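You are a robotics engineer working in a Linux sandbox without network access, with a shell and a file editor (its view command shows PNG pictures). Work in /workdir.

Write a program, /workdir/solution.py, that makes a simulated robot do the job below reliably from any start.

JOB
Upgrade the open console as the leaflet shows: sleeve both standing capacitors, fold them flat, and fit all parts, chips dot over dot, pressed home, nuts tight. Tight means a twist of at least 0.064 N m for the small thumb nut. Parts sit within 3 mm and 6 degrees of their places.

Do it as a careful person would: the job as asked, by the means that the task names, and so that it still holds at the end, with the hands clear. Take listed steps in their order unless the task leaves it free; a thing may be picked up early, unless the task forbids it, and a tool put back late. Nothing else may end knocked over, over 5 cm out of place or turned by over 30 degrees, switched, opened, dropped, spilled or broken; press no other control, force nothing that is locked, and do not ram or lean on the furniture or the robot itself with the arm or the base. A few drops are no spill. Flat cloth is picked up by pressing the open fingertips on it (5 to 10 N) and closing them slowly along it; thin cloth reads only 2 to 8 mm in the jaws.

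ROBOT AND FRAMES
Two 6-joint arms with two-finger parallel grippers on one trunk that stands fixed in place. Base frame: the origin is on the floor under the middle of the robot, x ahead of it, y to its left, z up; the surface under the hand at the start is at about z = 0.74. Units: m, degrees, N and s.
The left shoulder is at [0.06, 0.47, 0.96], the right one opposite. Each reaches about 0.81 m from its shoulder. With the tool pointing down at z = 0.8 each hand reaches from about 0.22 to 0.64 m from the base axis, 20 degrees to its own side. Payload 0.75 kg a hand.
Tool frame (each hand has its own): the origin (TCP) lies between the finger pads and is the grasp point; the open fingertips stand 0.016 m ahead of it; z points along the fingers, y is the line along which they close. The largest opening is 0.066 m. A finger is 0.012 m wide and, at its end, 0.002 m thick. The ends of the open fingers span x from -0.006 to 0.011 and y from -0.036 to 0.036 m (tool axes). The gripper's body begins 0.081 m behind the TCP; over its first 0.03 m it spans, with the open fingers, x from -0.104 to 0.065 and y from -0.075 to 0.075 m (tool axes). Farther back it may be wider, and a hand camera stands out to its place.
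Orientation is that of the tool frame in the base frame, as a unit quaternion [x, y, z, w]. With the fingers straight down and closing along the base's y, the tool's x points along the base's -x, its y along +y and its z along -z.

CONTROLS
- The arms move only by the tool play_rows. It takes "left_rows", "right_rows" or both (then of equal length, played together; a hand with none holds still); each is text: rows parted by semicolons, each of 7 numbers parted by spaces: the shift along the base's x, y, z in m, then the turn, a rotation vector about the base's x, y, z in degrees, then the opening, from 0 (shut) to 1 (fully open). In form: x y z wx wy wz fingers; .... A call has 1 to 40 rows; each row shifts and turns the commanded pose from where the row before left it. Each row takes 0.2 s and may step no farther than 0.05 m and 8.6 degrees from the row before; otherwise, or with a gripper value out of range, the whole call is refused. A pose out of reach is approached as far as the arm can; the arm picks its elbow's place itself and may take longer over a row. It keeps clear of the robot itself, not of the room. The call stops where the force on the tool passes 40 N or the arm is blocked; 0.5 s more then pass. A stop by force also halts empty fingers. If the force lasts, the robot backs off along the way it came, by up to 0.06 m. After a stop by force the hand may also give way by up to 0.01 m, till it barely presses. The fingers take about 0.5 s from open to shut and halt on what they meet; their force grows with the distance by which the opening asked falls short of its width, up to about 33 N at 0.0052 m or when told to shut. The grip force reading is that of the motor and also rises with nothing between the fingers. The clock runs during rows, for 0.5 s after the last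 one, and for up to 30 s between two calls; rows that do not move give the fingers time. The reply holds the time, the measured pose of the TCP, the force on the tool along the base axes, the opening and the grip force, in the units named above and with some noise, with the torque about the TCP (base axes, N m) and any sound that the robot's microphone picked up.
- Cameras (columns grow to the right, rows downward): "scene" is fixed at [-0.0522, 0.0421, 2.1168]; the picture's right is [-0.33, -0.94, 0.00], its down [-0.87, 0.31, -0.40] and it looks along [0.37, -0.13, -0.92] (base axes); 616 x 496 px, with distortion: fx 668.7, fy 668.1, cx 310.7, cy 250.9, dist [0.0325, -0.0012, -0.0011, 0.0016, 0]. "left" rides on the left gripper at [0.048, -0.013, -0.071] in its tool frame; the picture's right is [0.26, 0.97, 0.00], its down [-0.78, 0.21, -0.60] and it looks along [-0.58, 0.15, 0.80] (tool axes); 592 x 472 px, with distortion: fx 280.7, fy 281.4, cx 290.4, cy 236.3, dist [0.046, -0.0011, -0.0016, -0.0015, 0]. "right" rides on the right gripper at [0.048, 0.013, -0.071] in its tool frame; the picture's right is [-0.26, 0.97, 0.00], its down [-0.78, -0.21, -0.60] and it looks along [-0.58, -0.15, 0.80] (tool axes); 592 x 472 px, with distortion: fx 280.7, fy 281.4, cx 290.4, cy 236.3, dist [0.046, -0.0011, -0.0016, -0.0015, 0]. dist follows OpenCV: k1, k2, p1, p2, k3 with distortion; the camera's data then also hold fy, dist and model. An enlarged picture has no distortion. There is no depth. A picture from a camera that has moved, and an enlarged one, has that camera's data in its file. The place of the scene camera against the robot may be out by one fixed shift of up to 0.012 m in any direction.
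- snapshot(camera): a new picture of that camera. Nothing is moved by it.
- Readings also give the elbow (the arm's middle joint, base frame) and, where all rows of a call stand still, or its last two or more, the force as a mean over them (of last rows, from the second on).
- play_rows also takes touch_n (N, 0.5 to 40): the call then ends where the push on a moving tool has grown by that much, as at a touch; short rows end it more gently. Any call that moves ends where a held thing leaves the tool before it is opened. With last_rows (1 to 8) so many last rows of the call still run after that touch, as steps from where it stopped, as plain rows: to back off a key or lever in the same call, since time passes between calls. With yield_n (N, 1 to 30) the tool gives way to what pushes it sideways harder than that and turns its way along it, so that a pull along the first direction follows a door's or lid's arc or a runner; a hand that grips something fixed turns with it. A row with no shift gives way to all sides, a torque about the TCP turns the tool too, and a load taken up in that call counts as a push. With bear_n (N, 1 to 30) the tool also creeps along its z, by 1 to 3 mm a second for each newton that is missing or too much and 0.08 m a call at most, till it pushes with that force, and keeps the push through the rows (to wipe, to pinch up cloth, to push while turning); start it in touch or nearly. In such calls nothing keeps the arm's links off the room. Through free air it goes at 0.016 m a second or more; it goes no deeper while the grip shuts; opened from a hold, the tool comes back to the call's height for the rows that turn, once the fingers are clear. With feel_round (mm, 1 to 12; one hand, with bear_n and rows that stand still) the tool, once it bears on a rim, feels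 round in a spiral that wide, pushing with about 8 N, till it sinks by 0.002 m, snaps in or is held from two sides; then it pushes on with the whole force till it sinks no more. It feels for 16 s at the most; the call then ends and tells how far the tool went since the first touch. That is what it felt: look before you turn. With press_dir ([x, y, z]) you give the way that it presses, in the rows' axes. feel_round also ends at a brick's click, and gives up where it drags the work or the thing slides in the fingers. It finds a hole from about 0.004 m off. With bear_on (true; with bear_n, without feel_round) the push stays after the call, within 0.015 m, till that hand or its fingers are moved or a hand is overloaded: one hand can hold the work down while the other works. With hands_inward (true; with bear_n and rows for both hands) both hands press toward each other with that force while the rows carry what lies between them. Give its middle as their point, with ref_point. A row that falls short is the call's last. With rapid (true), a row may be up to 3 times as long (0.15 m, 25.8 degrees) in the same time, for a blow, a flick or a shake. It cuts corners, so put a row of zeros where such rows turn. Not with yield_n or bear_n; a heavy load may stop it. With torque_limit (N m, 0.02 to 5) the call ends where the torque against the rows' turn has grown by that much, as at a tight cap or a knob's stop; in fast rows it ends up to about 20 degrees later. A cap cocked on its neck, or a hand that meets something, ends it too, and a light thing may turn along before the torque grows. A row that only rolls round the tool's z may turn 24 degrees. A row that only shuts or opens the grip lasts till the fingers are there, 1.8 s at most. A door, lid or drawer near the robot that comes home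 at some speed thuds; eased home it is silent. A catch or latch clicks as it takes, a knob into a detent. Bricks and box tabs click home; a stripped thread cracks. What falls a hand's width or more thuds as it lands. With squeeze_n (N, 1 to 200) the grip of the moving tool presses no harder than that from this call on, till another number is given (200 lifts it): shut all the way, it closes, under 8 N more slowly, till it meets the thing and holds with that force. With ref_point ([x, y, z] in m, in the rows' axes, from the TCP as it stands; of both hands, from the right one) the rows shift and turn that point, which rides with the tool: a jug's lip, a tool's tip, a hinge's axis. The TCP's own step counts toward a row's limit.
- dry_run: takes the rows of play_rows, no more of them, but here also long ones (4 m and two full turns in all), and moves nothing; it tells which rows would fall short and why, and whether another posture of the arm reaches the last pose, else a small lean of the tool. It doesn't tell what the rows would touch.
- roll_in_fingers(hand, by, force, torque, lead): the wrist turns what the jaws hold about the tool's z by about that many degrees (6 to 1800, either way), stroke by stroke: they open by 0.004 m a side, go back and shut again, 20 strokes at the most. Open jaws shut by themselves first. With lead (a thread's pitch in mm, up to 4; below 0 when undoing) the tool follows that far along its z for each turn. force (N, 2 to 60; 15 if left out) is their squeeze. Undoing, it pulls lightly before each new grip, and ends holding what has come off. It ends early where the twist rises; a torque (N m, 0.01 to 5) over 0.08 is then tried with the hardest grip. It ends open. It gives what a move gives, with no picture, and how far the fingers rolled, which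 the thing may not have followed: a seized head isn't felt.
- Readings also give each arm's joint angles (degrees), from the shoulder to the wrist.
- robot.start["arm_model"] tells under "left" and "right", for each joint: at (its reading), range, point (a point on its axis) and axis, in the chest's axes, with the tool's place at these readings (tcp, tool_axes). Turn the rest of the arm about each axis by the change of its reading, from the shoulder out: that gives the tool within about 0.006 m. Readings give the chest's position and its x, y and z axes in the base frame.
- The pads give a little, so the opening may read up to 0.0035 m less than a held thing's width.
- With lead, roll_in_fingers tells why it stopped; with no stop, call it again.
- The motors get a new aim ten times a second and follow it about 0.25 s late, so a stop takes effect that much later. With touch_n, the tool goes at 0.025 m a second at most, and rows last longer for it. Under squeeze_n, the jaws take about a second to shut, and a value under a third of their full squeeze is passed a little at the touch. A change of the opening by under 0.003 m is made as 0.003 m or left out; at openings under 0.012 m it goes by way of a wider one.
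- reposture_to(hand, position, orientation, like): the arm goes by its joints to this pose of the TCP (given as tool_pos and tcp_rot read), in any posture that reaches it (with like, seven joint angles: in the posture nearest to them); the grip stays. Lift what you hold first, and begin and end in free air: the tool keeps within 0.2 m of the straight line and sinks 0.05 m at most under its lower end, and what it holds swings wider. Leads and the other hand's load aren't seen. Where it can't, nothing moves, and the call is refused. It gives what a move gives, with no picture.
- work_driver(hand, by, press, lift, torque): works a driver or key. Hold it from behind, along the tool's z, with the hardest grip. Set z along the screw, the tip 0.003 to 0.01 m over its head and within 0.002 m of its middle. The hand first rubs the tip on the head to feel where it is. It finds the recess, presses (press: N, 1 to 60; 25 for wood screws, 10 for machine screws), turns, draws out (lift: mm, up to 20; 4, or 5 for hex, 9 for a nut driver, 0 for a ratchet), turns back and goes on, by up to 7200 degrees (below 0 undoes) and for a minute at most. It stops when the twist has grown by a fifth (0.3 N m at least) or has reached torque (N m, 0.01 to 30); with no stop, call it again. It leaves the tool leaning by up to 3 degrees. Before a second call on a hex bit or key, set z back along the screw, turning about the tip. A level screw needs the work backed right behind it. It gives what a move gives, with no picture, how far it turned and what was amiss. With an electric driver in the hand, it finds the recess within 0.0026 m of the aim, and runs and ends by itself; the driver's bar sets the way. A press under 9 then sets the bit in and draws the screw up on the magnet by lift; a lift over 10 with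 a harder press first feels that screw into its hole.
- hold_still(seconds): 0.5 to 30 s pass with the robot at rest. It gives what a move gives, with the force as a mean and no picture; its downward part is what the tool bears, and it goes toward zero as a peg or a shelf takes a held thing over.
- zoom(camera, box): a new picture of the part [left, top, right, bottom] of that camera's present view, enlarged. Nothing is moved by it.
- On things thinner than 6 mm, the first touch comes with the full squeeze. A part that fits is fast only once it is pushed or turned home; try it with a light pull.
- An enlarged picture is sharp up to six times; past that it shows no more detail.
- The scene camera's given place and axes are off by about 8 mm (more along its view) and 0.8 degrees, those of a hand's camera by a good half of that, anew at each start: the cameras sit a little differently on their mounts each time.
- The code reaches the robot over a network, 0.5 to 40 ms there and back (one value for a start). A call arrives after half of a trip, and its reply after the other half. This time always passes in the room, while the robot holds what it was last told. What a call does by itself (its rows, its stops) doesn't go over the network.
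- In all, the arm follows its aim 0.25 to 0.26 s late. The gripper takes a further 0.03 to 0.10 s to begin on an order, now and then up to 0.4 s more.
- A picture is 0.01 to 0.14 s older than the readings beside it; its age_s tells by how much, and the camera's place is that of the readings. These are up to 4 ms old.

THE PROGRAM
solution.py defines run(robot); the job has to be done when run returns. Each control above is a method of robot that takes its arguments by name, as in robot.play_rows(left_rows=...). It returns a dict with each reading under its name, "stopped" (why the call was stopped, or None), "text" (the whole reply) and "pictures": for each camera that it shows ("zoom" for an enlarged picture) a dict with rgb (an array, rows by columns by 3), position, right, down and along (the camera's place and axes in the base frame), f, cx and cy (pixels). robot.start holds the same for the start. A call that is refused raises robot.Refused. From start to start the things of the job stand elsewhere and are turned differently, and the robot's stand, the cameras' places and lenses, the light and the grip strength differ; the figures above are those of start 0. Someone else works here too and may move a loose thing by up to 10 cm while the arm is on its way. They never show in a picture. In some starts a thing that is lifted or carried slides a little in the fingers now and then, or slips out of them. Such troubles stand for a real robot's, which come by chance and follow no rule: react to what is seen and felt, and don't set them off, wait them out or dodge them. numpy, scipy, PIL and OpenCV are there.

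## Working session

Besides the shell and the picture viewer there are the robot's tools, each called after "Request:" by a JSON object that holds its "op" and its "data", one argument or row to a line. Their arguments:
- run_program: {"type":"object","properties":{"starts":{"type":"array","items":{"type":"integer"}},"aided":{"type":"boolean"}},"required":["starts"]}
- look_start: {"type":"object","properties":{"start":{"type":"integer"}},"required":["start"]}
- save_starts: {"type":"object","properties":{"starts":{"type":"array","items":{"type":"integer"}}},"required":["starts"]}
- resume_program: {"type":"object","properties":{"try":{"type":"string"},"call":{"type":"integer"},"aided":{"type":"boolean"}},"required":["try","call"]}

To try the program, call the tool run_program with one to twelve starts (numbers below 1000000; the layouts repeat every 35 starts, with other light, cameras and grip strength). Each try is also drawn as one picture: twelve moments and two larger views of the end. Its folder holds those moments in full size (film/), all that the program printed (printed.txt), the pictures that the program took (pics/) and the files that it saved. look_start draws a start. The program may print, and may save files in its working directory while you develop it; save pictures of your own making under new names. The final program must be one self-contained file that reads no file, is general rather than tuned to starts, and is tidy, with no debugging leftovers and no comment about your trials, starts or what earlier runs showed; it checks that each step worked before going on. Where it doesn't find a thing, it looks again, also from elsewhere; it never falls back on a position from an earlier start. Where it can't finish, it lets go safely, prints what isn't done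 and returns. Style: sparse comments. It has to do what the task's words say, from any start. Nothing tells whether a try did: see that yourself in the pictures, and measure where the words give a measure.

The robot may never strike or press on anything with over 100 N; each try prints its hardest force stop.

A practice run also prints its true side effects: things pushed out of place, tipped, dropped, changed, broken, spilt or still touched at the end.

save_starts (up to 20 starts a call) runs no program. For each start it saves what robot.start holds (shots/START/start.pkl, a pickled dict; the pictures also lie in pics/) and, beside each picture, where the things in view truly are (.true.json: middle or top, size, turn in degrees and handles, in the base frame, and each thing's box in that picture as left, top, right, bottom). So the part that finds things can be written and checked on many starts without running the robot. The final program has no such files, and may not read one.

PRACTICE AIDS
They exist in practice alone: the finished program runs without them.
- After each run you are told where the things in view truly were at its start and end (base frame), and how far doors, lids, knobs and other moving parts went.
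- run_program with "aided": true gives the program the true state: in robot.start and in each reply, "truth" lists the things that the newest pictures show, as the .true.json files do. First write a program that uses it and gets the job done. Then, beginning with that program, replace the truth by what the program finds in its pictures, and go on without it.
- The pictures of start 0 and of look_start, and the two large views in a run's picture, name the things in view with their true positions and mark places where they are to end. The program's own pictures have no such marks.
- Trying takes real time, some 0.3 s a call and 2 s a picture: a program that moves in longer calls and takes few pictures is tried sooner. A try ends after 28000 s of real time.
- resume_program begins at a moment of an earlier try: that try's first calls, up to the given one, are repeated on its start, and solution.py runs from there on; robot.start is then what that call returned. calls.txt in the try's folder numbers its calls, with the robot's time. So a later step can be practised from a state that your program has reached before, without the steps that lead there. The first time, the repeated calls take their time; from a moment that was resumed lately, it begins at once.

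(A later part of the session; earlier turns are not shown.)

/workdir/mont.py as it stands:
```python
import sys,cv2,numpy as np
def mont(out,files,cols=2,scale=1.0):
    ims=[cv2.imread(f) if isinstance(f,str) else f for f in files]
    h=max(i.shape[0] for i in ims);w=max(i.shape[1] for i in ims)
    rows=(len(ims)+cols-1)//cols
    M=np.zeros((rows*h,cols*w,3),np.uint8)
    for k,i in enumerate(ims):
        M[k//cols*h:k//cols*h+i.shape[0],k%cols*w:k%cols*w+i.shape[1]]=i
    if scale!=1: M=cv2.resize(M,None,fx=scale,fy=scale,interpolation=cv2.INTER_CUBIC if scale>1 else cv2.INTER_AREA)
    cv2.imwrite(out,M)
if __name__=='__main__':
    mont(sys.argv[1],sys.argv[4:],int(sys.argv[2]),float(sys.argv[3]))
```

```bash
cd /workdir; cat src/c_models.py src/g_paint.py
```

```text
from c_hand import *


# ---------------------------------------------------------------- the console
# Console frame: origin under its middle, x along it towards the A/V socket, y towards the cartridge slot.

PCB, SOCKET_TOP = 20.0, 24.4
CAPACITORS, CAP_PIVOT, CAP_TOP = ((-84, 2), (-52, 2)), 28.0, 52.0
STUDS, STUD_TOP = ((-20, -4), (70, -4)), 38.8
CAPACITOR = rod(0, 0, 6, (39.5 - CAP_PIVOT, CAP_TOP - CAP_PIVOT), weight=0.5)
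LEAD = rod(0, 0, 2, (0, 60 - CAP_PIVOT))


def socket(x, y, pins, length, foot, top):
    rings = [rod(x + (i - (pins - 1) / 2) * 2.54, y + s * 7.62, 1.9, top, 1, 'gold', weight=0.6)
             for i in range(pins) for s in (-1, 1)]
    return [box(span(x, length), span(y, 20), (foot, top - 0.1), -1, 'black', corner=0.5),
            box(span(x, length - 8), span(y, 8), (top, top), 1, 'green'),
            rod(x - length / 2 + 2, y, 2.7, top, 1, 'white')] + rings


def outline(xs, ys, width=0.9):
    return ([box(span(x, width), ys, (PCB, PCB), 1, weight=0.5) for x in xs]
            + [box(xs, span(y, width), (PCB, PCB), 1, weight=0.5) for y in ys])


def console_pieces():
    pieces = [box(261, 171.5, (2, 17.5), -1, corner=8, weight=0.3),
              box(249, 158.5, (PCB, PCB), 1, corner=4, weight=0.4)]
    for x, y, pins, length in ((-84, -56, 12, 33), (-30, -56, 12, 33), (28, -56, 14, 38), (25, -4, 20, 53)):
        pieces += socket(x, y, pins, length, PCB, SOCKET_TOP)
    pieces += [box(span(88, 52.7), span(-57.3, 14), (22.6, 24.3), -1, weight=0.5),
               box(span(104, 14), span(40, 48), (PCB, 27.1), 1, corner=0.5),
               box(span(104, 5.4), span(40, 36.4), (27.1, 27.1), -1),
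               box(span(24, 55.6), span(56, 8.7), (PCB, 34.8), -1, corner=0.5),
               box(span(-102, 26.6), span(42, 50.6), (PCB, 41.7), 0, corner=1, weight=0.6),
               box(span(-102, 25.4), span(42, 49.5), (41.8, 41.8), -1, corner=1, weight=0.6),
               box(span(-52, 14.2), span(58, 8.2), (22.6, 22.6), 1),
               box(span(-52, 9.9), span(58, 4.2), (22.8, 32.7), -1),
               box(span(-52, 10), span(59.6, 1), (32.7, 38.5), 0, weight=0.3),
               rod(76, 64, 9.7, (PCB, 33.2), -1), rod(-110, -8, 6.5, (PCB, 41.2)),
               box(span(-111, 11), span(-28.7, 3.8), (PCB, 32.5), corner=2, weight=0.3)]
    pieces += [rod(x, y, 3.5, (PCB, STUD_TOP), weight=0.4) for x, y in STUDS]
    pieces += [rod(x, y, 4.5, (22.3, 26.7), -1) for x, y in ((-76.1, 68.2), (-28.1, 70.2), (69.9, 36.2))]
    pieces += [box(span(24 + (i - 7.5) * 3, 1.55), span(56 + s * 1.8, 2), (34.9, 34.9), 1, weight=0.6)
               for i in range(16) for s in (-1, 1)]
    pieces += [box(span(x, 6), span(-72.1, 2.3), (21.8, 21.8), 1, corner=0.8) for x in (-106, -57, -2, 54)]
    pieces += [box(span(x, w), span(y, h), (21.9, 21.9), 1, weight=0.6) for x, y, w, h in (
        (-52.3, 25.9, 37, 5.8), (28.3, 29.9, 42.8, 5.8), (104.1, -11.3, 5.9, 23.6),
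        (-84, -17.3, 5.8, 23.6), (-52, -17.3, 5.8, 23.6))]
    pieces += outline((-29.8, 80), (-25.25, 17)) + outline((-90.4, -77.6), (-35.3, 5))
    pieces += outline((-58.2, -45.6), (-35.3, 5))
    pieces += [box(span(x, w), 150, (PCB, PCB), 1, weight=0.5) for x, w in ((-122.6, 2.9), (123, 3.6))]
    pieces += [box(238, span(y, 2.9), (PCB, PCB), 1, weight=0.5) for y in (-77.6, 77.6)]
    return pieces


# ---------------------------------------------------------------- the tray
# Tray frame: origin on its floor, in the middle.

TABLE, FLOOR = 740.0, 745.0
PADS = ((-25, 280, 20, 36), (-25, 200, 20, 36), (-95, 300, 20, 40), (35, -205, 20, 56), (-35, -235, 20, 60),
        (60, -305, 52, 18), (65, 295, 49, 25))
PEGS = ((-95, 230), (-95, 185))


TRAY_FLOOR, TRAY_LABEL = box(296, 716, (0, 0), 0, 'blue'), box(span(-137, 14), 67, (0, 0))
TABLE_TOP, MAT = box((-198, 215), 1040, (-5, -5), 0, 'beige'), box((-180.5, 216), 437, (-5, -5), -1, 'slate')
MAT_LINES = [box(span(-174.3, 1), 420, (-5, -5))] + [box((-170, 158), span(y, 1), (-5, -5)) for y in (-212.3, 212.3)]
LEAFLET = box((163, 300), (-280, 280), (-5, 10))


def tray_pieces():
    return ([box(span(s * 147.5, 4.6), 716, (-5, 6), -1, 'rim') for s in (-1, 1)]
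            + [box(296, span(s * 357.5, 4.6), (-5, 6), -1, 'rim') for s in (-1, 1)]
            + [box(span(x, a), span(y, b), (0, 8), 1, 'pink', weight=2) for x, y, a, b in PADS]
            + [rod(x, y, 5.4, (0, 9), -1, 'rim') for x, y in PEGS])


# ---------------------------------------------------------------- the parts
# Each part's frame lies at the middle of its foot, with the console's axes once it is fitted.

PAD_POINTS = np.array([[x, 0, z] for x in np.arange(-0.8, 8, 1.4) for z in np.arange(15.5, 9, -1.0)])
TIP_MIDDLE = np.array([3.4, 0, TIP])
DEPTHS = np.array([-2.4, -1.6, -0.8, 0, 0.8, 1.6, 2.4, 3.2, 4.2, 5.5, 7.5, 10])


class Grip:
    """Two opposite sides by which a part can be held: the axis across them and the box that they bound."""

    def __init__(self, axis, sides, cost=0.0, fits=True, slide=(0,), tip=TIP_MIDDLE):
        self.axis, self.lo, self.hi, self.cost, self.fits = axis, sides.lo, sides.hi, cost, fits
        self.slide, self.tip, self.width = slide, np.array(tip), (sides.hi - sides.lo)[axis]

    def holds(self):
        """For each way of coming in, tool poses in the part's frame and how poorly each holds."""
        across, middle, size = np.eye(3)[self.axis], (self.lo + self.hi) / 2, self.hi - self.lo
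        others = [i for i in range(3) if i != self.axis]
        longer = np.eye(3)[max(others, key=lambda i: size[i])]
        for flip in (1, -1):
            for a in np.arange(48) * 7.5 * DEG:
                ahead = rot(across, a) @ np.eye(3)[others[1]]
                R = np.c_[np.cross(flip * across, ahead), flip * across, ahead]
                to_edge = np.min(size / 2 / (np.abs(ahead) + 1e-9))
                tips = np.array([middle + s * longer + (d - to_edge) * ahead for s in self.slide for d in DEPTHS])
                pads = (PAD_POINTS - self.tip) @ R.T + tips[:, None] - middle
                area = 1.4 * np.clip(np.min((size / 2 - np.abs(pads))[..., others], -1) + 0.5, 0, 1).sum(1)
                poor = np.where(area > 4, 5 / (area + 1e-3), np.inf) + 0.02 * np.abs(np.repeat(self.slide, len(DEPTHS)))
                yield [pose(R, t - R @ self.tip) for t in tips], poor - 0.005 * np.tile(DEPTHS, len(self.slide))


class Kind:
    """What a part looks like, how it can be held, how it rests, and how else it may be propped up."""

    def __init__(self, name, pieces, hull, grips, rests, turns=1, two_ended=False, squeeze=15, props=()):
        self.name, self.shape, self.hull, self.grips, self.squeeze = name, Shape(pieces, 1.0), hull, grips, squeeze
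        self.round, self.sketch = turns > 2, Shape([p for p in pieces if p.paint or p.weight > 0.55 or p.weight == 0.25], 1.0 if turns > 2 else 1.5)
        self.outer = np.concatenate([p.points for p in hull])
        self.middle = (self.outer.min(0) + self.outer.max(0)) / 2
        self.radius = norm(self.outer - self.middle).max()
        self.skin = np.concatenate([p.skin() for p in hull])
        self.lies = [pose(R, -R @ self.middle * [1, 1, 0] - EZ * np.min(self.outer @ R[2])) for R in (*rests, *props)]
        self.rests = self.lies[:len(rests)]
        ends = [np.eye(4)] + [pose(rot(EY, np.pi), 2 * self.middle * EZ)] * two_ended
        self.likes = np.array([E @ pose(rot(EZ, 2 * np.pi * k / turns)) for E in ends for k in range(turns)])
        self._holds = None

    def holds(self):
        """Tool poses by way and place, their costs, and each way's grip."""
        if self._holds is None:
            count = len(DEPTHS) * max(len(g.slide) for g in self.grips)
            G, cost, grips = zip(*[(np.resize(G, (count, 4, 4)), np.resize(poor, count) + g.cost, g)
                                   for g in self.grips for G, poor in g.holds()])
            self._holds = np.array(G), np.array(cost), grips
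        return self._holds


UPRIGHT, UPSIDE_DOWN = np.eye(3), rot(EX, np.pi)
ON_SIDES, ON_ENDS = ([rot(axis, s * np.pi / 2) for s in (1, -1)] for axis in (EX, EY))


def chip(name, pins, paint):
    length = pins * 2.54 + 1.6
    places = [((i - (pins - 1) / 2) * 2.54, s) for i in range(pins) for s in (-1, 1)]
    pieces = [box(length, 14, (4.6, 8), 0 if paint == 'orange' else -1, 'black'),
              box(length - 1, 13, (8.01, 8.01), 0, paint, weight=0),
              box(span(2, 21), 9, (8.02, 8.02), 0, 'print' if paint == 'black' else paint, weight=0),
              rod(3.5 - length / 2, 0, 4.5, 8.1, 1, 'dot', weight=1.5)]
    pieces += [box(length - 2, span(s * 7.4, 0.8), (6.3, 6.3), 0, 'print', weight=0) for s in (-1, 1)]
    pieces += [box(span(x, 1.45), span(s * 7.4, 0.7), (4.5, 6.3), weight=0.25) for x, s in places]
    pieces += [box(span(x, 0.5), span(s * 7.62, 0.25), (0, 4.5), weight=0.08) for x, s in places]
    grips = [Grip(1, box(length, 15.6, (2.5, 8)), slide=(0, -length / 4, length / 4)),
             Grip(0, box(length, 14, (4.6, 8)), 0.1), Grip(2, box(length, 14, (0, 8)), 2, False)]
    return Kind(name, pieces, [box(length, 15.6, (0, 8))], grips, [UPRIGHT, *ON_SIDES, UPSIDE_DOWN])


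def card():
    board = box(108, 40, (10.4, 12), 0, 'purple', corner=3)
    pieces = [board, rod(-45, 0, 4.65, 12.05), rod(45, 0, 4.65, 12.05),
              box(span(-28, 11.7), span(15.45, 6.9), (12, 15.3), 1, 'yellow')]
    pieces += [box(span(x, 7.85), span(13.85, 7.2), (12, 13.3), -1, weight=0.5) for x in (-8.05, 5.95, 19.85)]
    pieces += socket(0, 0, 20, 53, 12, 16.4) + [box(52, 18, (4.4, 10.4), -1, weight=0.2)]
    hull = [board, box(53, 20, (0, 16.4)), box(span(-28, 11.7), span(15.45, 6.9), (12, 15.3))]
    grips = [Grip(1, box(100, 40, (7, 12)), slide=(0, -14, 14)), Grip(1, box(53, 20, (12, 16.4)), 1.0)]
    return Kind('upgrade card', pieces, hull, grips, [UPRIGHT, UPSIDE_DOWN])


def jack():
    body, tongue = box(15.8, 54, (5, 27), -1, 'black', corner=0.5), box(4.5, 36, (0, 5), -1, 'black', weight=0.5)
    pieces, barrels = [body, tongue], []
    for y, paint in ((-17.15, 'yellow'), (0, 'white'), (17.15, 'red')):
        barrels.append(rod(y, 17, 8.15, (9.8, 17.8), 0, 'any', axis=0, weight=0.6))
        pieces += [rod(0, y, 8.9, 27.1, 1, paint), rod(y, 17, 12, (8, 9.8), 1, paint, axis=0, weight=0.6)]
    return Kind('jack block', pieces + barrels, [body, tongue] + barrels, [Grip(1, body)],
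                [rot(EY, 39 * DEG), rot(EY, -np.pi / 2), UPSIDE_DOWN], props=[UPRIGHT, rot(EY, 105 * DEG)])


def heat_sink():
    pieces = [box(25.2, 9, (0, 25), -1, 'black'), box(10.65, 5, (25.1, 25.1), -1, weight=0.6)]
    pieces += [box(span((i - 2.5) * 5, 1.05), span(y, 3.5), (0, 25), -1, 'black', weight=0.5 if i % 5 == 0 else 0.15)
               for i in range(6) for y in (-6.25, 6.25)]
    body = box(26, 16, (0, 25))
    return Kind('heat sink', pieces, [body], [Grip(0, body), Grip(1, body, 0.2), Grip(2, body, 1, False)],
                [UPRIGHT, ON_SIDES[0], ON_ENDS[0], UPSIDE_DOWN], 2)


def lid():
    body = box(29.3, 53, (0.2, 10), 0, 'grey')
    pieces = [body] + [rod(0, y, 4.2, 10.05, -1, 'hole') for y in (-14, 14)]
    return Kind('modulator lid', pieces, [box(30.5, 54.5, (0, 10))], [Grip(0, body, slide=(0, -10, 10)), Grip(1, body, 0.2)],
                [UPRIGHT, ON_SIDES[0], ON_ENDS[0], UPSIDE_DOWN], 2)


def guide():
    body = box(72, 22, (0, 26), 0, 'grey', corner=2)
    pieces = [body, box(66.9, 16.9, (26.05, 26.05), -1, 'any', corner=1), box(57.5, 10.5, (-0.05, -0.05), -1, 'any', facing=-1)]
    return Kind('cartridge guide', pieces, [body], [Grip(1, body, slide=(0, -16, 16)), Grip(2, body, 1, False)],
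                [UPRIGHT, ON_SIDES[0], UPSIDE_DOWN], 2)


def tube(name, diameter, bore, length, tone, paint, collar=0.0, slide=(0,), tip=TIP_MIDDLE, **more):
    body = rod(0, 0, diameter, (collar, length), tone, paint)
    solids = [body] + [rod(0, 0, 9.4, (0, collar), tone, paint)] * (collar > 0)
    holes = [rod(0, 0, bore, length + 0.05, -1, 'hole'), rod(0, 0, bore, -0.05, -1, 'hole', facing=-1)]
    grips = [Grip(1, box(4, diameter, (collar, length)), slide=slide, tip=tip),
             Grip(2, box(0.8 * diameter, 0.8 * diameter, (0, length)), 1, False, (0, -2.5, 2.5, -5, 5))]
    rests = [UPRIGHT] * (length < 2 * diameter) + [ON_ENDS[0]] + [UPSIDE_DOWN] * (collar > 0)
    return Kind(name, solids + holes, solids, grips, rests, 24, collar == 0, **more)


MEMORY, BOOT, GRAPHICS = chip('memory chip', 12, 'black'), chip('boot chip', 14, 'orange'), chip('graphics chip', 20, 'black')
CARD, JACK, SINK, LID, GUIDE = card(), jack(), heat_sink(), lid(), guide()
SLEEVE = tube('sleeve', 8.5, 6.9, 26, 0, 'black', slide=(0, -6, 6), squeeze=5)
SPACER = tube('spacer', 11, 4.6, 11.4, 0, 'white')
NUT = tube('thumb nut', 13, 4.3, 13, 0, 'gold', 3.8, tip=(0, 0, TIP))
CHIPS = (BOOT, MEMORY, GRAPHICS)
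KINDS = (SLEEVE, BOOT, MEMORY, SPACER, CARD, NUT, GRAPHICS, LID, SINK, JACK, GUIDE)

STEPS = ([(SLEEVE, (*at, CAP_PIVOT + 2)) for at in CAPACITORS]
         + [(BOOT, (28, -56, 21)), (MEMORY, (-30, -56, 21)), (MEMORY, (-84, -56, 21))]
         + [(SPACER, (*at, 20.6)) for at in STUDS] + [(CARD, (25, -4, 21.3))] + [(NUT, (*at, 33.4)) for at in STUDS]
         + [(GRAPHICS, (25, -4, 34.3)), (LID, (-102, 42, 33.5)), (SINK, (-52, 58, 22.6)),
            (JACK, (104, 40, 20.9)), (GUIDE, (24, 56, PCB))])
from f_bench import *


# ---------------------------------------------------------------- telling the parts from the bench

# Colours are red over green, blue over green and brightness, all as logarithms.
PAINTS = {
    'black': [((-0.07, 0.1), (-0.1, 0.09), (0, 4.72)), ((-0.4, 0.15), (-0.2, 0.3), (0, 4.1))],
    'hole': [((-0.1, 0.4), (-0.9, 0.1), (0, 4.8))],
    'white': [((-0.1, 0.1), (-0.1, 0.14), (5.25, 9))], 'grey': [((-0.06, 0.07), (-0.08, 0.08), (4.85, 9))],
    'gold': [((0.02, 0.45), (-2, -0.33), (3.6, 9)), ((-0.05, 0.2), (-0.4, -0.12), (5.45, 9))],
    'orange': [((0.25, 0.9), (-1.2, -0.15), (4.6, 9))], 'purple': [((0.05, 0.7), (0.2, 1.1), (4.2, 9))],
    'green': [((-2, -0.25), (-0.45, -0.04), (4.2, 9))], 'yellow': [((-0.03, 0.3), (-2, -0.3), (4.8, 9))],
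    'red': [((0.6, 2), (-0.3, 0.2), (4.2, 9))], 'print': [((-0.07, 0.1), (-0.1, 0.09), (0, 9))], 'any': [],
    'dot': [((-0.1, 0.15), (-0.2, 0.14), (5.15, 9))]}
# For each ground: its colour, how much darker a shadow makes it, and how well it tells the light.
GROUNDS = {'blue': ((-0.29, 0.19, 5.15), 0.55, 1), 'beige': ((0.05, -0.14, 5.3), 0.3, 0.5), 'slate': ((0, 0.02, 4.62), 0.1, 0.1),
           'pink': ((0.33, 0.1, 5.3), 0.5, 0.02), 'rim': ((0, 0.02, 4.5), 2, 0.001), 'green': ((-0.95, -0.26, 4.7), 0.5, 0.03)}
OUTLINE = len(PAINTS) + 1


def paint_map(shape, view, M):
    """The paints that the view shows of a shape, numbered from one, and the pixel where that map starts."""
    eye, u = apply(inv(M), view.camera[:3, 3]), view.project(apply(M, corners(shape.lo, shape.hi)))
    size = np.array(view.blocked.shape[::-1])
    corner = np.clip(u.min(0), 0, size - 1).astype(int)
    canvas = np.zeros((np.clip(u.max(0) + 2, corner + 1, size).astype(int) - corner)[::-1], np.uint8)
< truncated lines 251-325 >
....uint8)
        for k, (nominal, shade, trust) in enumerate(GROUNDS.values()):
            here = ground == k + 1
            if np.count_nonzero(here) < 30:
                continue
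            pixels = colour[:, here][:, ::5]
            pixels = pixels[:, norm(pixels[:2].T - nominal[:2]) < 0.2 + 0.3 * abs(nominal[0])]
            usual = (np.median(pixels, 1) if pixels.shape[1] > 5 else np.float32(nominal))[:, None, None]
            a, b, c = off = colour - usual
            plain = here & (a * a + b * b < 0.03) & (np.abs(c) < 0.25 + shade)
            plain &= np.abs(c - self._closed(c, plain) + 0.05) < 0.1 + 0.15 * shade
            share = self._spread(plain) + 0.01
            local = np.array([self._spread(v * plain) for v in off]) / share
            a, b, c = off - local
            dim += here * (1 if k == 2 else np.clip((4.95 - usual[2] - local[2]) / 0.5, 0, 0.8) * (k < 2))
            far = (a * a + b * b) / (0.1 + 0.25 * abs(nominal[0])) ** 2 + np.maximum(np.maximum(c - 0.08, -c - shade), 0) ** 2 / 0.02
            np.minimum(strange, 1 - np.exp(-far), out=strange, where=cv2.dilate(np.uint8(here), near) > 0)
            light += trust * share * (local + (usual - np.float32(nominal)[:, None, None]))
            weight += trust * share
        colour -= light / weight
        self.open = cv2.erode(np.uint8(ground > 0), near[:3, :3], borderValue=0).astype(np.float32)
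        self.evidence = np.zeros((OUTLINE + 1,) + ground.shape, np.float32)
        clear = self.open * (cv2.morphologyEx(ground, cv2.MORPH_GRADIENT, np.pad(near, 1, 'edge')) == 0)
        self.matchers = Matcher(small, 1, 0), Matcher(small, 3, 0)
        self.rewards = np.array([clear * (6 + 3 * dim), 7 * clear]), np.array([clear * (3 + 0.5 * dim), 1.4 * clear])
        self.evidence[OUTLINE] = clear * dim * (4 * self.matchers[0].maps[1].max(0) - 1)
        self.gains = np.zeros_like(self.evidence)
        for k, looks in enumerate(PAINTS.values()):
            far = [sum(np.square((c - c.clip(*within)) / soft) for c, within, soft in zip(colour, look, (0.09, 0.09, 0.2)))
                   for look in looks]
            like = np.exp(-np.min(far, 0, initial=20)) if looks else 0.8 - 0.3 * strange
            self.evidence[k + 1] = (strange * (1.25 * like - 0.25) + (1 - strange) * (0.88 * like - 1)) * self.open
            self.gains[k + 1] = self.evidence[k + 1] * (1 - 0.4 * dim) - self.open * (0.25 - 0.2 * dim)
        self.gains[1 + list(PAINTS).index('dot')] *= 4

    def _closed(self, image, valid):
        """The image with dark patches of a part's size filled in."""
        window = np.ones((int(10 / self.grain) | 1,) * 2, np.uint8)
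        small = cv2.morphologyEx(np.where(valid, cv2.blur(image, (3, 3)), -9)[::4, ::4], cv2.MORPH_OPEN, window[:3, :3])
        small = cv2.dilate(small, window)
        return cv2.resize(cv2.erode(np.where(small > -9, small, 9), window), image.shape[::-1], interpolation=cv2.INTER_NEAREST)

    def _spread(self, image):
        small = cv2.resize(np.float32(image), None, fx=1 / 8, fy=1 / 8, interpolation=cv2.INTER_AREA)
        return cv2.resize(cv2.GaussianBlur(small, (0, 0), 2 / self.grain), image.shape[::-1])

    def weigh(self, kind, M, reach=0):
        """How much of the picture a part explains, in square millimetres, at the best place within reach of M."""
        view, (h, w), middle = self.small, self.open.shape, apply(M, kind.middle)
        seen, corner = paint_map(kind.sketch, view, M)
        local = inv(view.camera) @ M
        P, along, out, tone, weight, _, _ = kind.sketch.edges(inv(local)[:3, 3])
        _, u, n = project_edges(view, local, P, along, out)
        ticks = np.unique(np.round(np.linspace(-reach, reach, min(2 * reach + 1, 9)) / self.grain)).astype(np.int32)

        def at(x, y):
            x, y = np.clip(np.int32(x) + ticks[:, None], 0, w - 1), np.clip(np.int32(y) + ticks[:, None], 0, h - 1)
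            return (x + w * y[:, None]).reshape(len(ticks) ** 2, -1)

        rows, columns = np.nonzero(seen)
        skip = 1 + len(rows) // 500 * (reach > 0)
        rows, columns = rows[::skip], columns[::skip]
        cells, area = at(columns + corner[0], rows + corner[1]), skip * (apply(inv(view.camera), middle)[2] / view.f) ** 2
        worth = area * self.gains.take(cells + h * w * np.int32(seen[rows, columns])).sum(1)
        inner = sample(np.pad(seen, 1), (u + n * 2 / self.grain - corner + 1)[None])[0] > 0
        marks = at(*np.round(u).T)
        matcher = self.matchers[reach > 3]
        y, x = (v // int(matcher.stride) for v in np.divmod(marks, w))
        support = matcher.maps[tone + 1, matcher.way(n), y, x]
        reward, toll = (v.take(marks + h * w * np.int32(inner)) for v in self.rewards)
        worth += (support * reward - toll) @ weight * kind.sketch.step
        k = np.argmax(worth)
        step = ticks[[k % len(ticks), k // len(ticks)]]
        worth = min(worth[k], worth[k] * odds(kind, M))
        return Part(kind, shift(view.on_level(view.project(middle) + step, middle[2]) - middle) @ M, worth,
                    worth / (area * self.open.take(cells[k]).sum() + 20))

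    def judge(self, kind, M):
        """Weighs a pose that is already exact; a chip also has to show its dot."""
        part = self.weigh(kind, M)
        dot = dot_shows(self.view, kind, M)
        if dot is False:
            part.worth, part.likeness = 0.6 * part.worth, 0.6 * part.likeness
        part.dotted = bool(dot)
        return part

    def polish(self, kind, M, tilt=3):
        fit = fit_edges(kind.shape, self.view, M, 2 * self.scale, about_middle(kind, M, (3, 3, 1), (tilt, tilt, 6)))
        return self.judge(kind, fit.pose)

    def guesses(self, kind, point, radius):
        """Rough poses of parts that may lie within the radius of a point."""
        grain = max(1.2, kind.radius / 14)
        n, margin = int(radius / grain), int(kind.radius / grain) + 1
        steps = np.arange(-n - margin, n + margin + 1) * grain
        grid = np.stack(np.meshgrid(point[0] + steps, point[1] - steps, [point[2] + 6]), -1)[:, :, 0]
        u, inner = self.small.project(grid), grid[margin:-margin, margin:-margin]
        maps = functools.cache(lambda k: sample(cv2.blur(self.evidence[k], (3, 3)), u) * np.float32(self.small.free(u, 0)))
        for lie, rest in enumerate(kind.lies):
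            turns, masks = zip(*stencils(kind, lie, grain))
            area = sum(mask.sum() for k, mask in masks[0].items() if k != OUTLINE)
            if sum(np.sum(maps(k) > 0.3) for k in masks[0]) < 0.12 * area:
                continue
            sums = np.array([sum(cv2.matchTemplate(maps(k), mask, cv2.TM_CCORR) for k, mask in m.items() if maps(k).any())
                             for m in masks])
            best = sums.max(0)
            for _ in range(5):
                i, j = np.unravel_index(np.argmax(best), best.shape)
                if best[i, j] < 0.08 * area:
                    break
                yield Part(kind, pose(rot(EZ, turns[np.argmax(sums[:, i, j])]), inner[i, j]) @ rest, best[i, j] * grain ** 2)
                cv2.circle(best, (int(j), int(i)), int(max(0.8 * kind.radius, 9) / grain), 0, -1)

    def parts(self, kinds, point, radius, terrain):
        """Weighed fits of parts within the radius of a point."""
        fits, eye = [], self.view.camera[:3, 3]
        for guess in strongest([g for kind in kinds for g in self.guesses(kind, point, radius)], 0.1, 36):
            kind = guess.kind
            for turn in (0, 180)[:2 if len(kind.likes) == 1 and kind is not JACK else 1]:
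                M = settle(kind, turned(kind, guess.pose, turn), terrain, False)[0]
                middle, top = apply(M, kind.middle), apply(M, kind.outer)[:, 2].max()
                above = 0.5 * (middle[2] + top) - point[2] - 6
                fits.append(self.weigh(kind, shift((eye - middle) * [1, 1, 0] * above / (eye[2] - middle[2])) @ M, 7))
        better = []
        for fit in strongest([f for f in fits if f.likeness > -0.2], 0.0, 8):
            kind = fit.kind
            fit = max([self.weigh(kind, turned(kind, fit.pose, turn), 3) for turn in (-7, 0, 7)], key=lambda f: f.worth)
            if fit.likeness > -0.1:
                better += [self.weigh(kind, M, 2) for M in settle(kind, fit.pose, terrain)]
        fits = [self.polish(fit.kind, fit.pose) for fit in strongest([f for f in better if f.likeness > 0.02], 0.0, 5)]
        return [f for f in fits if f.likeness > 0.1 and f.worth > 30 and in_view(self.view, f) > 0.5]


def in_view(view, part):
    return view.free(view.project(apply(part.pose, part.kind.skin))).mean()


def dot_shows(view, kind, M):
    """Whether a chip's dot is where M has it; None where the view can't tell."""
    if kind not in CHIPS:
        return None
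    middle = next(p.middle for p in kind.shape.pieces if p.paint == 'dot')
    ring = spin(2, np.arange(12) * 30 * DEG) @ EX
    u = view.project(apply(M, middle + np.array([0.8 * ring, 3.3 * ring])))
    if not view.free(u[0]).all() or angle(view.camera[:3, 3] - M[:3, 3], M[:3, 2]) > 62 * DEG:
        return None
    inside, outside = sample(view.soft(0.7), u)[..., 2] + 10
    return bool(np.sort(inside)[2] > 1.2 * np.median(outside))


def turned(kind, M, degrees):
    middle = apply(M, kind.hull[0].middle)
    return shift(middle) @ pose(rot(EZ, degrees * DEG)) @ shift(-middle) @ M


def strongest(fits, share, most):
    """Leaves out the fits that have many better ones, or a far better one, in their place."""
    worth, radius = np.array([f.worth for f in fits]), np.array([f.kind.radius for f in fits])
    middles = np.array([f.middle[:2] for f in fits])
    rivals = [worth[(norm(middles - at) < 0.5 * radius) & (worth > f.worth)] for f, at in zip(fits, middles)]
    return [f for f, better in zip(fits, rivals) if len(better) < most and f.worth > share * better.max(initial=0) - 300 * (share == 0)]


def overlap(a, b):
    """The share of the smaller of two lying parts that the other covers, seen from above."""
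    A, B = (cv2.convexHull(apply(p.pose, p.kind.outer)[:, :2].astype(np.float32)) for p in (a, b))
    return cv2.intersectConvexConvex(A, B)[0] / min(cv2.contourArea(A), cv2.contourArea(B))


def share_out(fits, wanted):
    """The fits that best make up the wanted kinds, with no two in one place."""
    places = []
    for fit in sorted(fits, key=lambda f: -f.worth):
        place = next((p for p in places if overlap(p[0], fit) > 0.35), None)
        places.append([fit]) if place is None else place.append(fit)
    table = [[next((f for f in place if f.kind is kind), None) for kind in wanted] for place in places]
    worth = np.array([[f.worth if f else 0 for f in row] for row in table]).reshape(len(places), len(wanted))
    return [table[i][j] for i, j in zip(*linear_sum_assignment(-worth)) if table[i][j]]
```

```bash
cd /workdir; cat dev/lg.sh dev/pm.sh; dev/lg.sh runs/012_start13 1085 1215 'descend' | cut -c1-190
```

```text
#!/bin/bash
# lg.sh RUN a b [grep -v pattern]
awk -v a=$2 -v b=$3 '{n=substr($1,2)+0} /^\[/{ok=(n>=a&&n<=b)} ok' /workdir/runs/$1/log.txt | grep -v "${4:-^$}" | sed 's/  */ /g; s/ [0-9]*s\]/]/' | cut -c1-${W:-170}
#!/bin/bash
# pm.sh RUN a b [cols scale pattern]
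cd /workdir; python3 mont.py /tmp/m.png ${4:-4} ${5:-0.62} $(ls runs/$1/dbg/*.jpg | grep "${6:-jpg}" | awk -F/ -v a=$2 -v b=$3 '{n=substr($NF,1,4)+0} n>=a&&n<=b')awk: fatal: cannot open file `/workdir/runs/runs/012_start13/log.txt' for reading: No such file or directory
```

```bash
cd /workdir; dev/lg.sh 012_start13 1060 1215 'descend'; dev/pm.sh 012_start13 1090 1215 4 0.62
```

```text
[1062] at grasp 15.01 [0.82 0.6 0.18]
[1063] gripped 39.1 40.0 12.6
[1067] held 0.83 664.42 [ 0.2 0.02 -1.25 -0.46 -0.18 -0.04] 39.1
[1069] held 0.82 667.42 [ 0.19 0.03 -1.3 -0.48 -0.18 -0.05] 39.1
[1069] console 0.83 414.61 [ 0.15 0.4 0.11 -0.15 0.26 -0.14]
[1072] held 0.82 659.42 [ 0.2 0.04 -1.3 -0.48 -0.16 -0.03] 39.1
[1072] console 0.83 407.78 [-0.34 -0.05 -0.26 -0.08 0.2 0.05]
[1077] feel 9.5 [ 0.4 -1.1 7.39] 1.88 1.0
[1078] feel 7.5 [ 0.8 -0.58 7.22] 3.71 3.3
[1079] feel 5.5 [ 0.1 -0.73 5.4 ] 3.89 3.0
[1080] sway 1 5.5 [-0.02 0.35 2.34]
[1081] feel 3.5 [-0.02 0.34 2.25] 2.74 3.6
[1082] feel 1.5 [-0.22 0.33 1.53] 4.02 4.1
[1082] left upgrade card 1.53
[1085] press 10 [ 0.2 0.07 -0.37] [ 5.3 4.2 15.8] []
[1086] press 18 [ 0.12 -0.49 -1.52] [-8.7 -8.1 19.4] ['snap']
[1090] STEP 7 upgrade card True
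[1090] plan thumb nut right final 0.64 0.19 0.17 0.29 tip [-3. 0. 5.12] z [ 0.13 0. -0.99] y [0. 1. 0.]
[1093] confirm thumb nut 0.56 [-0.55 -0.17 0.84 0.56 1.5 -6.05] own 278.12 1.31 [('thumb nut', 271), ('thumb nut', 45), ('thumb nut', 63)] False
[1096] refit thumb nut 0.45 [-0.19 0.21 0.25 0.23 0.76 -0.01]
[1099] at grasp 5.53 [-1.24 0.48 -0.8 ]
[1100] gripped 12.9 13.0 9.9
[1104] held 0.58 63.9 [ 0.17 0.15 -0.28 0.36 -0.12 -0.38] 12.9
[1106] held 0.84 58.2 [ 0.14 0.08 -0.01 0.13 -0.09 -0.19] 12.9
[1106] console 0.76 564.0 [ 0.27 -0.01 0.28 -0.18 -0.18 -0.03]
[1109] held 0.83 58.2 [ 0.1 0.09 0.05 0.09 -0.03 -0.19] 12.9
[1109] console 0.76 504.35 [ 0.16 0.15 -0.09 -0.16 -0.19 0.01]
[1114] feel 6.5 [-0.99 -0.07 5.39] 2.0 6.3
[1115] feel 4.5 [-0.9 -0.03 5.27] 3.88 8.6
[1115] left thumb nut 5.27
[1121] held 0.84 59.2 [ 1.26 0.1 0.51 0.18 0.84 -0.23] 12.9
[1121] console 0.75 512.05 [ 0.76 -1.09 0.05 0.02 0.09 0.29]
[1121] seen at [-1.36 6.46 19.48]
[1126] held 0.57 61.9 [ 1.21 0.16 0.37 0.51 0.02 -0.45] 12.9
[1128] held 0.84 58.2 [ 1.27 0.12 0.49 0.15 0.16 -0.27] 12.9
[1128] console 0.77 516.85 [-0.09 0.3 0.18 0.04 -0.19 -0.04]
[1131] held 0.84 57.85 [ 1.32 0.1 0.45 0.16 0.13 -0.24] 12.9
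[1131] console 0.78 525.04 [ 0.48 -0.36 -0.09 0.01 -0.26 0.03]
[1134] feel 6.5 [0.1 0.16 7.38] 0.0 3.1
[1135] feel 4.5 [ 0.06 -0.21 5.77] 0.0 3.8
[1136] feel 2.5 [ 0.15 -0.21 5.67] 1.91 7.7
[1137] feel 0.5 [ 0.28 -0.1 3.98] 2.21 10.3
[1138] feel -1.5 [0.34 0.02 3.7 ] 3.93 10.7
[1138] left thumb nut 3.7
[1142] TROUBLE stopped in row 2 (right hand): the held thing left the tool; the commanded pose is now the measured one
[1148] console 0.82 1272.49 [-0. 0. -0.05 -0.12 0.21 0. ]
[1151] study thumb nut [478.17 -31.83 765. ]
[1151] look round thumb nut [478.17 -31.83 803.96]
[1160] plan thumb nut right final 1.36 0.19 0.4 0.77 tip [-3.43 0. 8.06] z [ 0.26 0. -0.97] y [0. 1. 0.]
[1163] confirm thumb nut 0.56 [-1.24 -0.08 0.87 -0.08 0.71 -6. ] own 335.56 1.54 [('thumb nut', 329), ('thumb nut', 331), ('thumb nut', 77), ('thumb nut', 118), ('thumb n
[1166] refit thumb nut 0.44 [-0.1 0.32 0.38 0.23 -0.13 -0.01]
[1169] at grasp 7.97 [-0.38 -0.14 0.02]
[1170] gripped 12.5 13.0 16.0
[1174] held 0.6 67.55 [-1.31 0.39 0.05 -0.1 -0.16 -0.57] 12.5
[1176] held 0.87 59.85 [-1.11 0.23 -0.08 0.12 0.31 -0.44] 12.5
[1176] console 0.76 575.05 [ 0.99 0.69 0.1 0.24 -0.28 -0.19]
[1179] held 0.87 61.2 [-1.04 0.21 -0.18 0.08 1.53 -0.38] 12.9
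[1179] console 0.76 565.66 [ 0.18 0. -0.16 0.2 -0.29 0.04]
[1184] feel 6.5 [-0.02 1.15 10.02] 1.89 8.3
[1185] feel 4.5 [-0.03 1.22 9.88] 3.75 7.5
[1186] feel 2.5 [-0.06 1.1 9.47] 5.35 9.0
[1187] sway 1 2.5 [-0.03 -0.01 8.44]
[1188] sway 2 2.5 [ 0.63 -0.86 8.29]
[1188] left thumb nut 8.29
[1193] held 0.23 68.55 [-1.71 0.21 -0.17 0.15 3.73 -0.43] 12.5
[1193] TROUBLE the thumb nut has turned in the fingers
[1198] held 0.11 65.55 [-0.84 0.04 -0.35 0.07 -2.41 -0.1 ] 12.5
[1205] plan thumb nut right final 0.73 0.3 0.17 0.26 tip [3. 0. 5.12] z [-0.13 0. -0.99] y [-0. -1. -0.]
[1208] confirm thumb nut 0.54 [-0.71 2.63 1.96 0.13 -0.19 -5.94] own 5.9 0.21 [] False
[1211] refit thumb nut 0.37 [ 0.88 0.06 1.42 0.71 -0.72 0.05]
[1214] at grasp 8.22 [-0.75 -0.31 -2.34]
[1215] gripped 13.3 13.0 12.7
```

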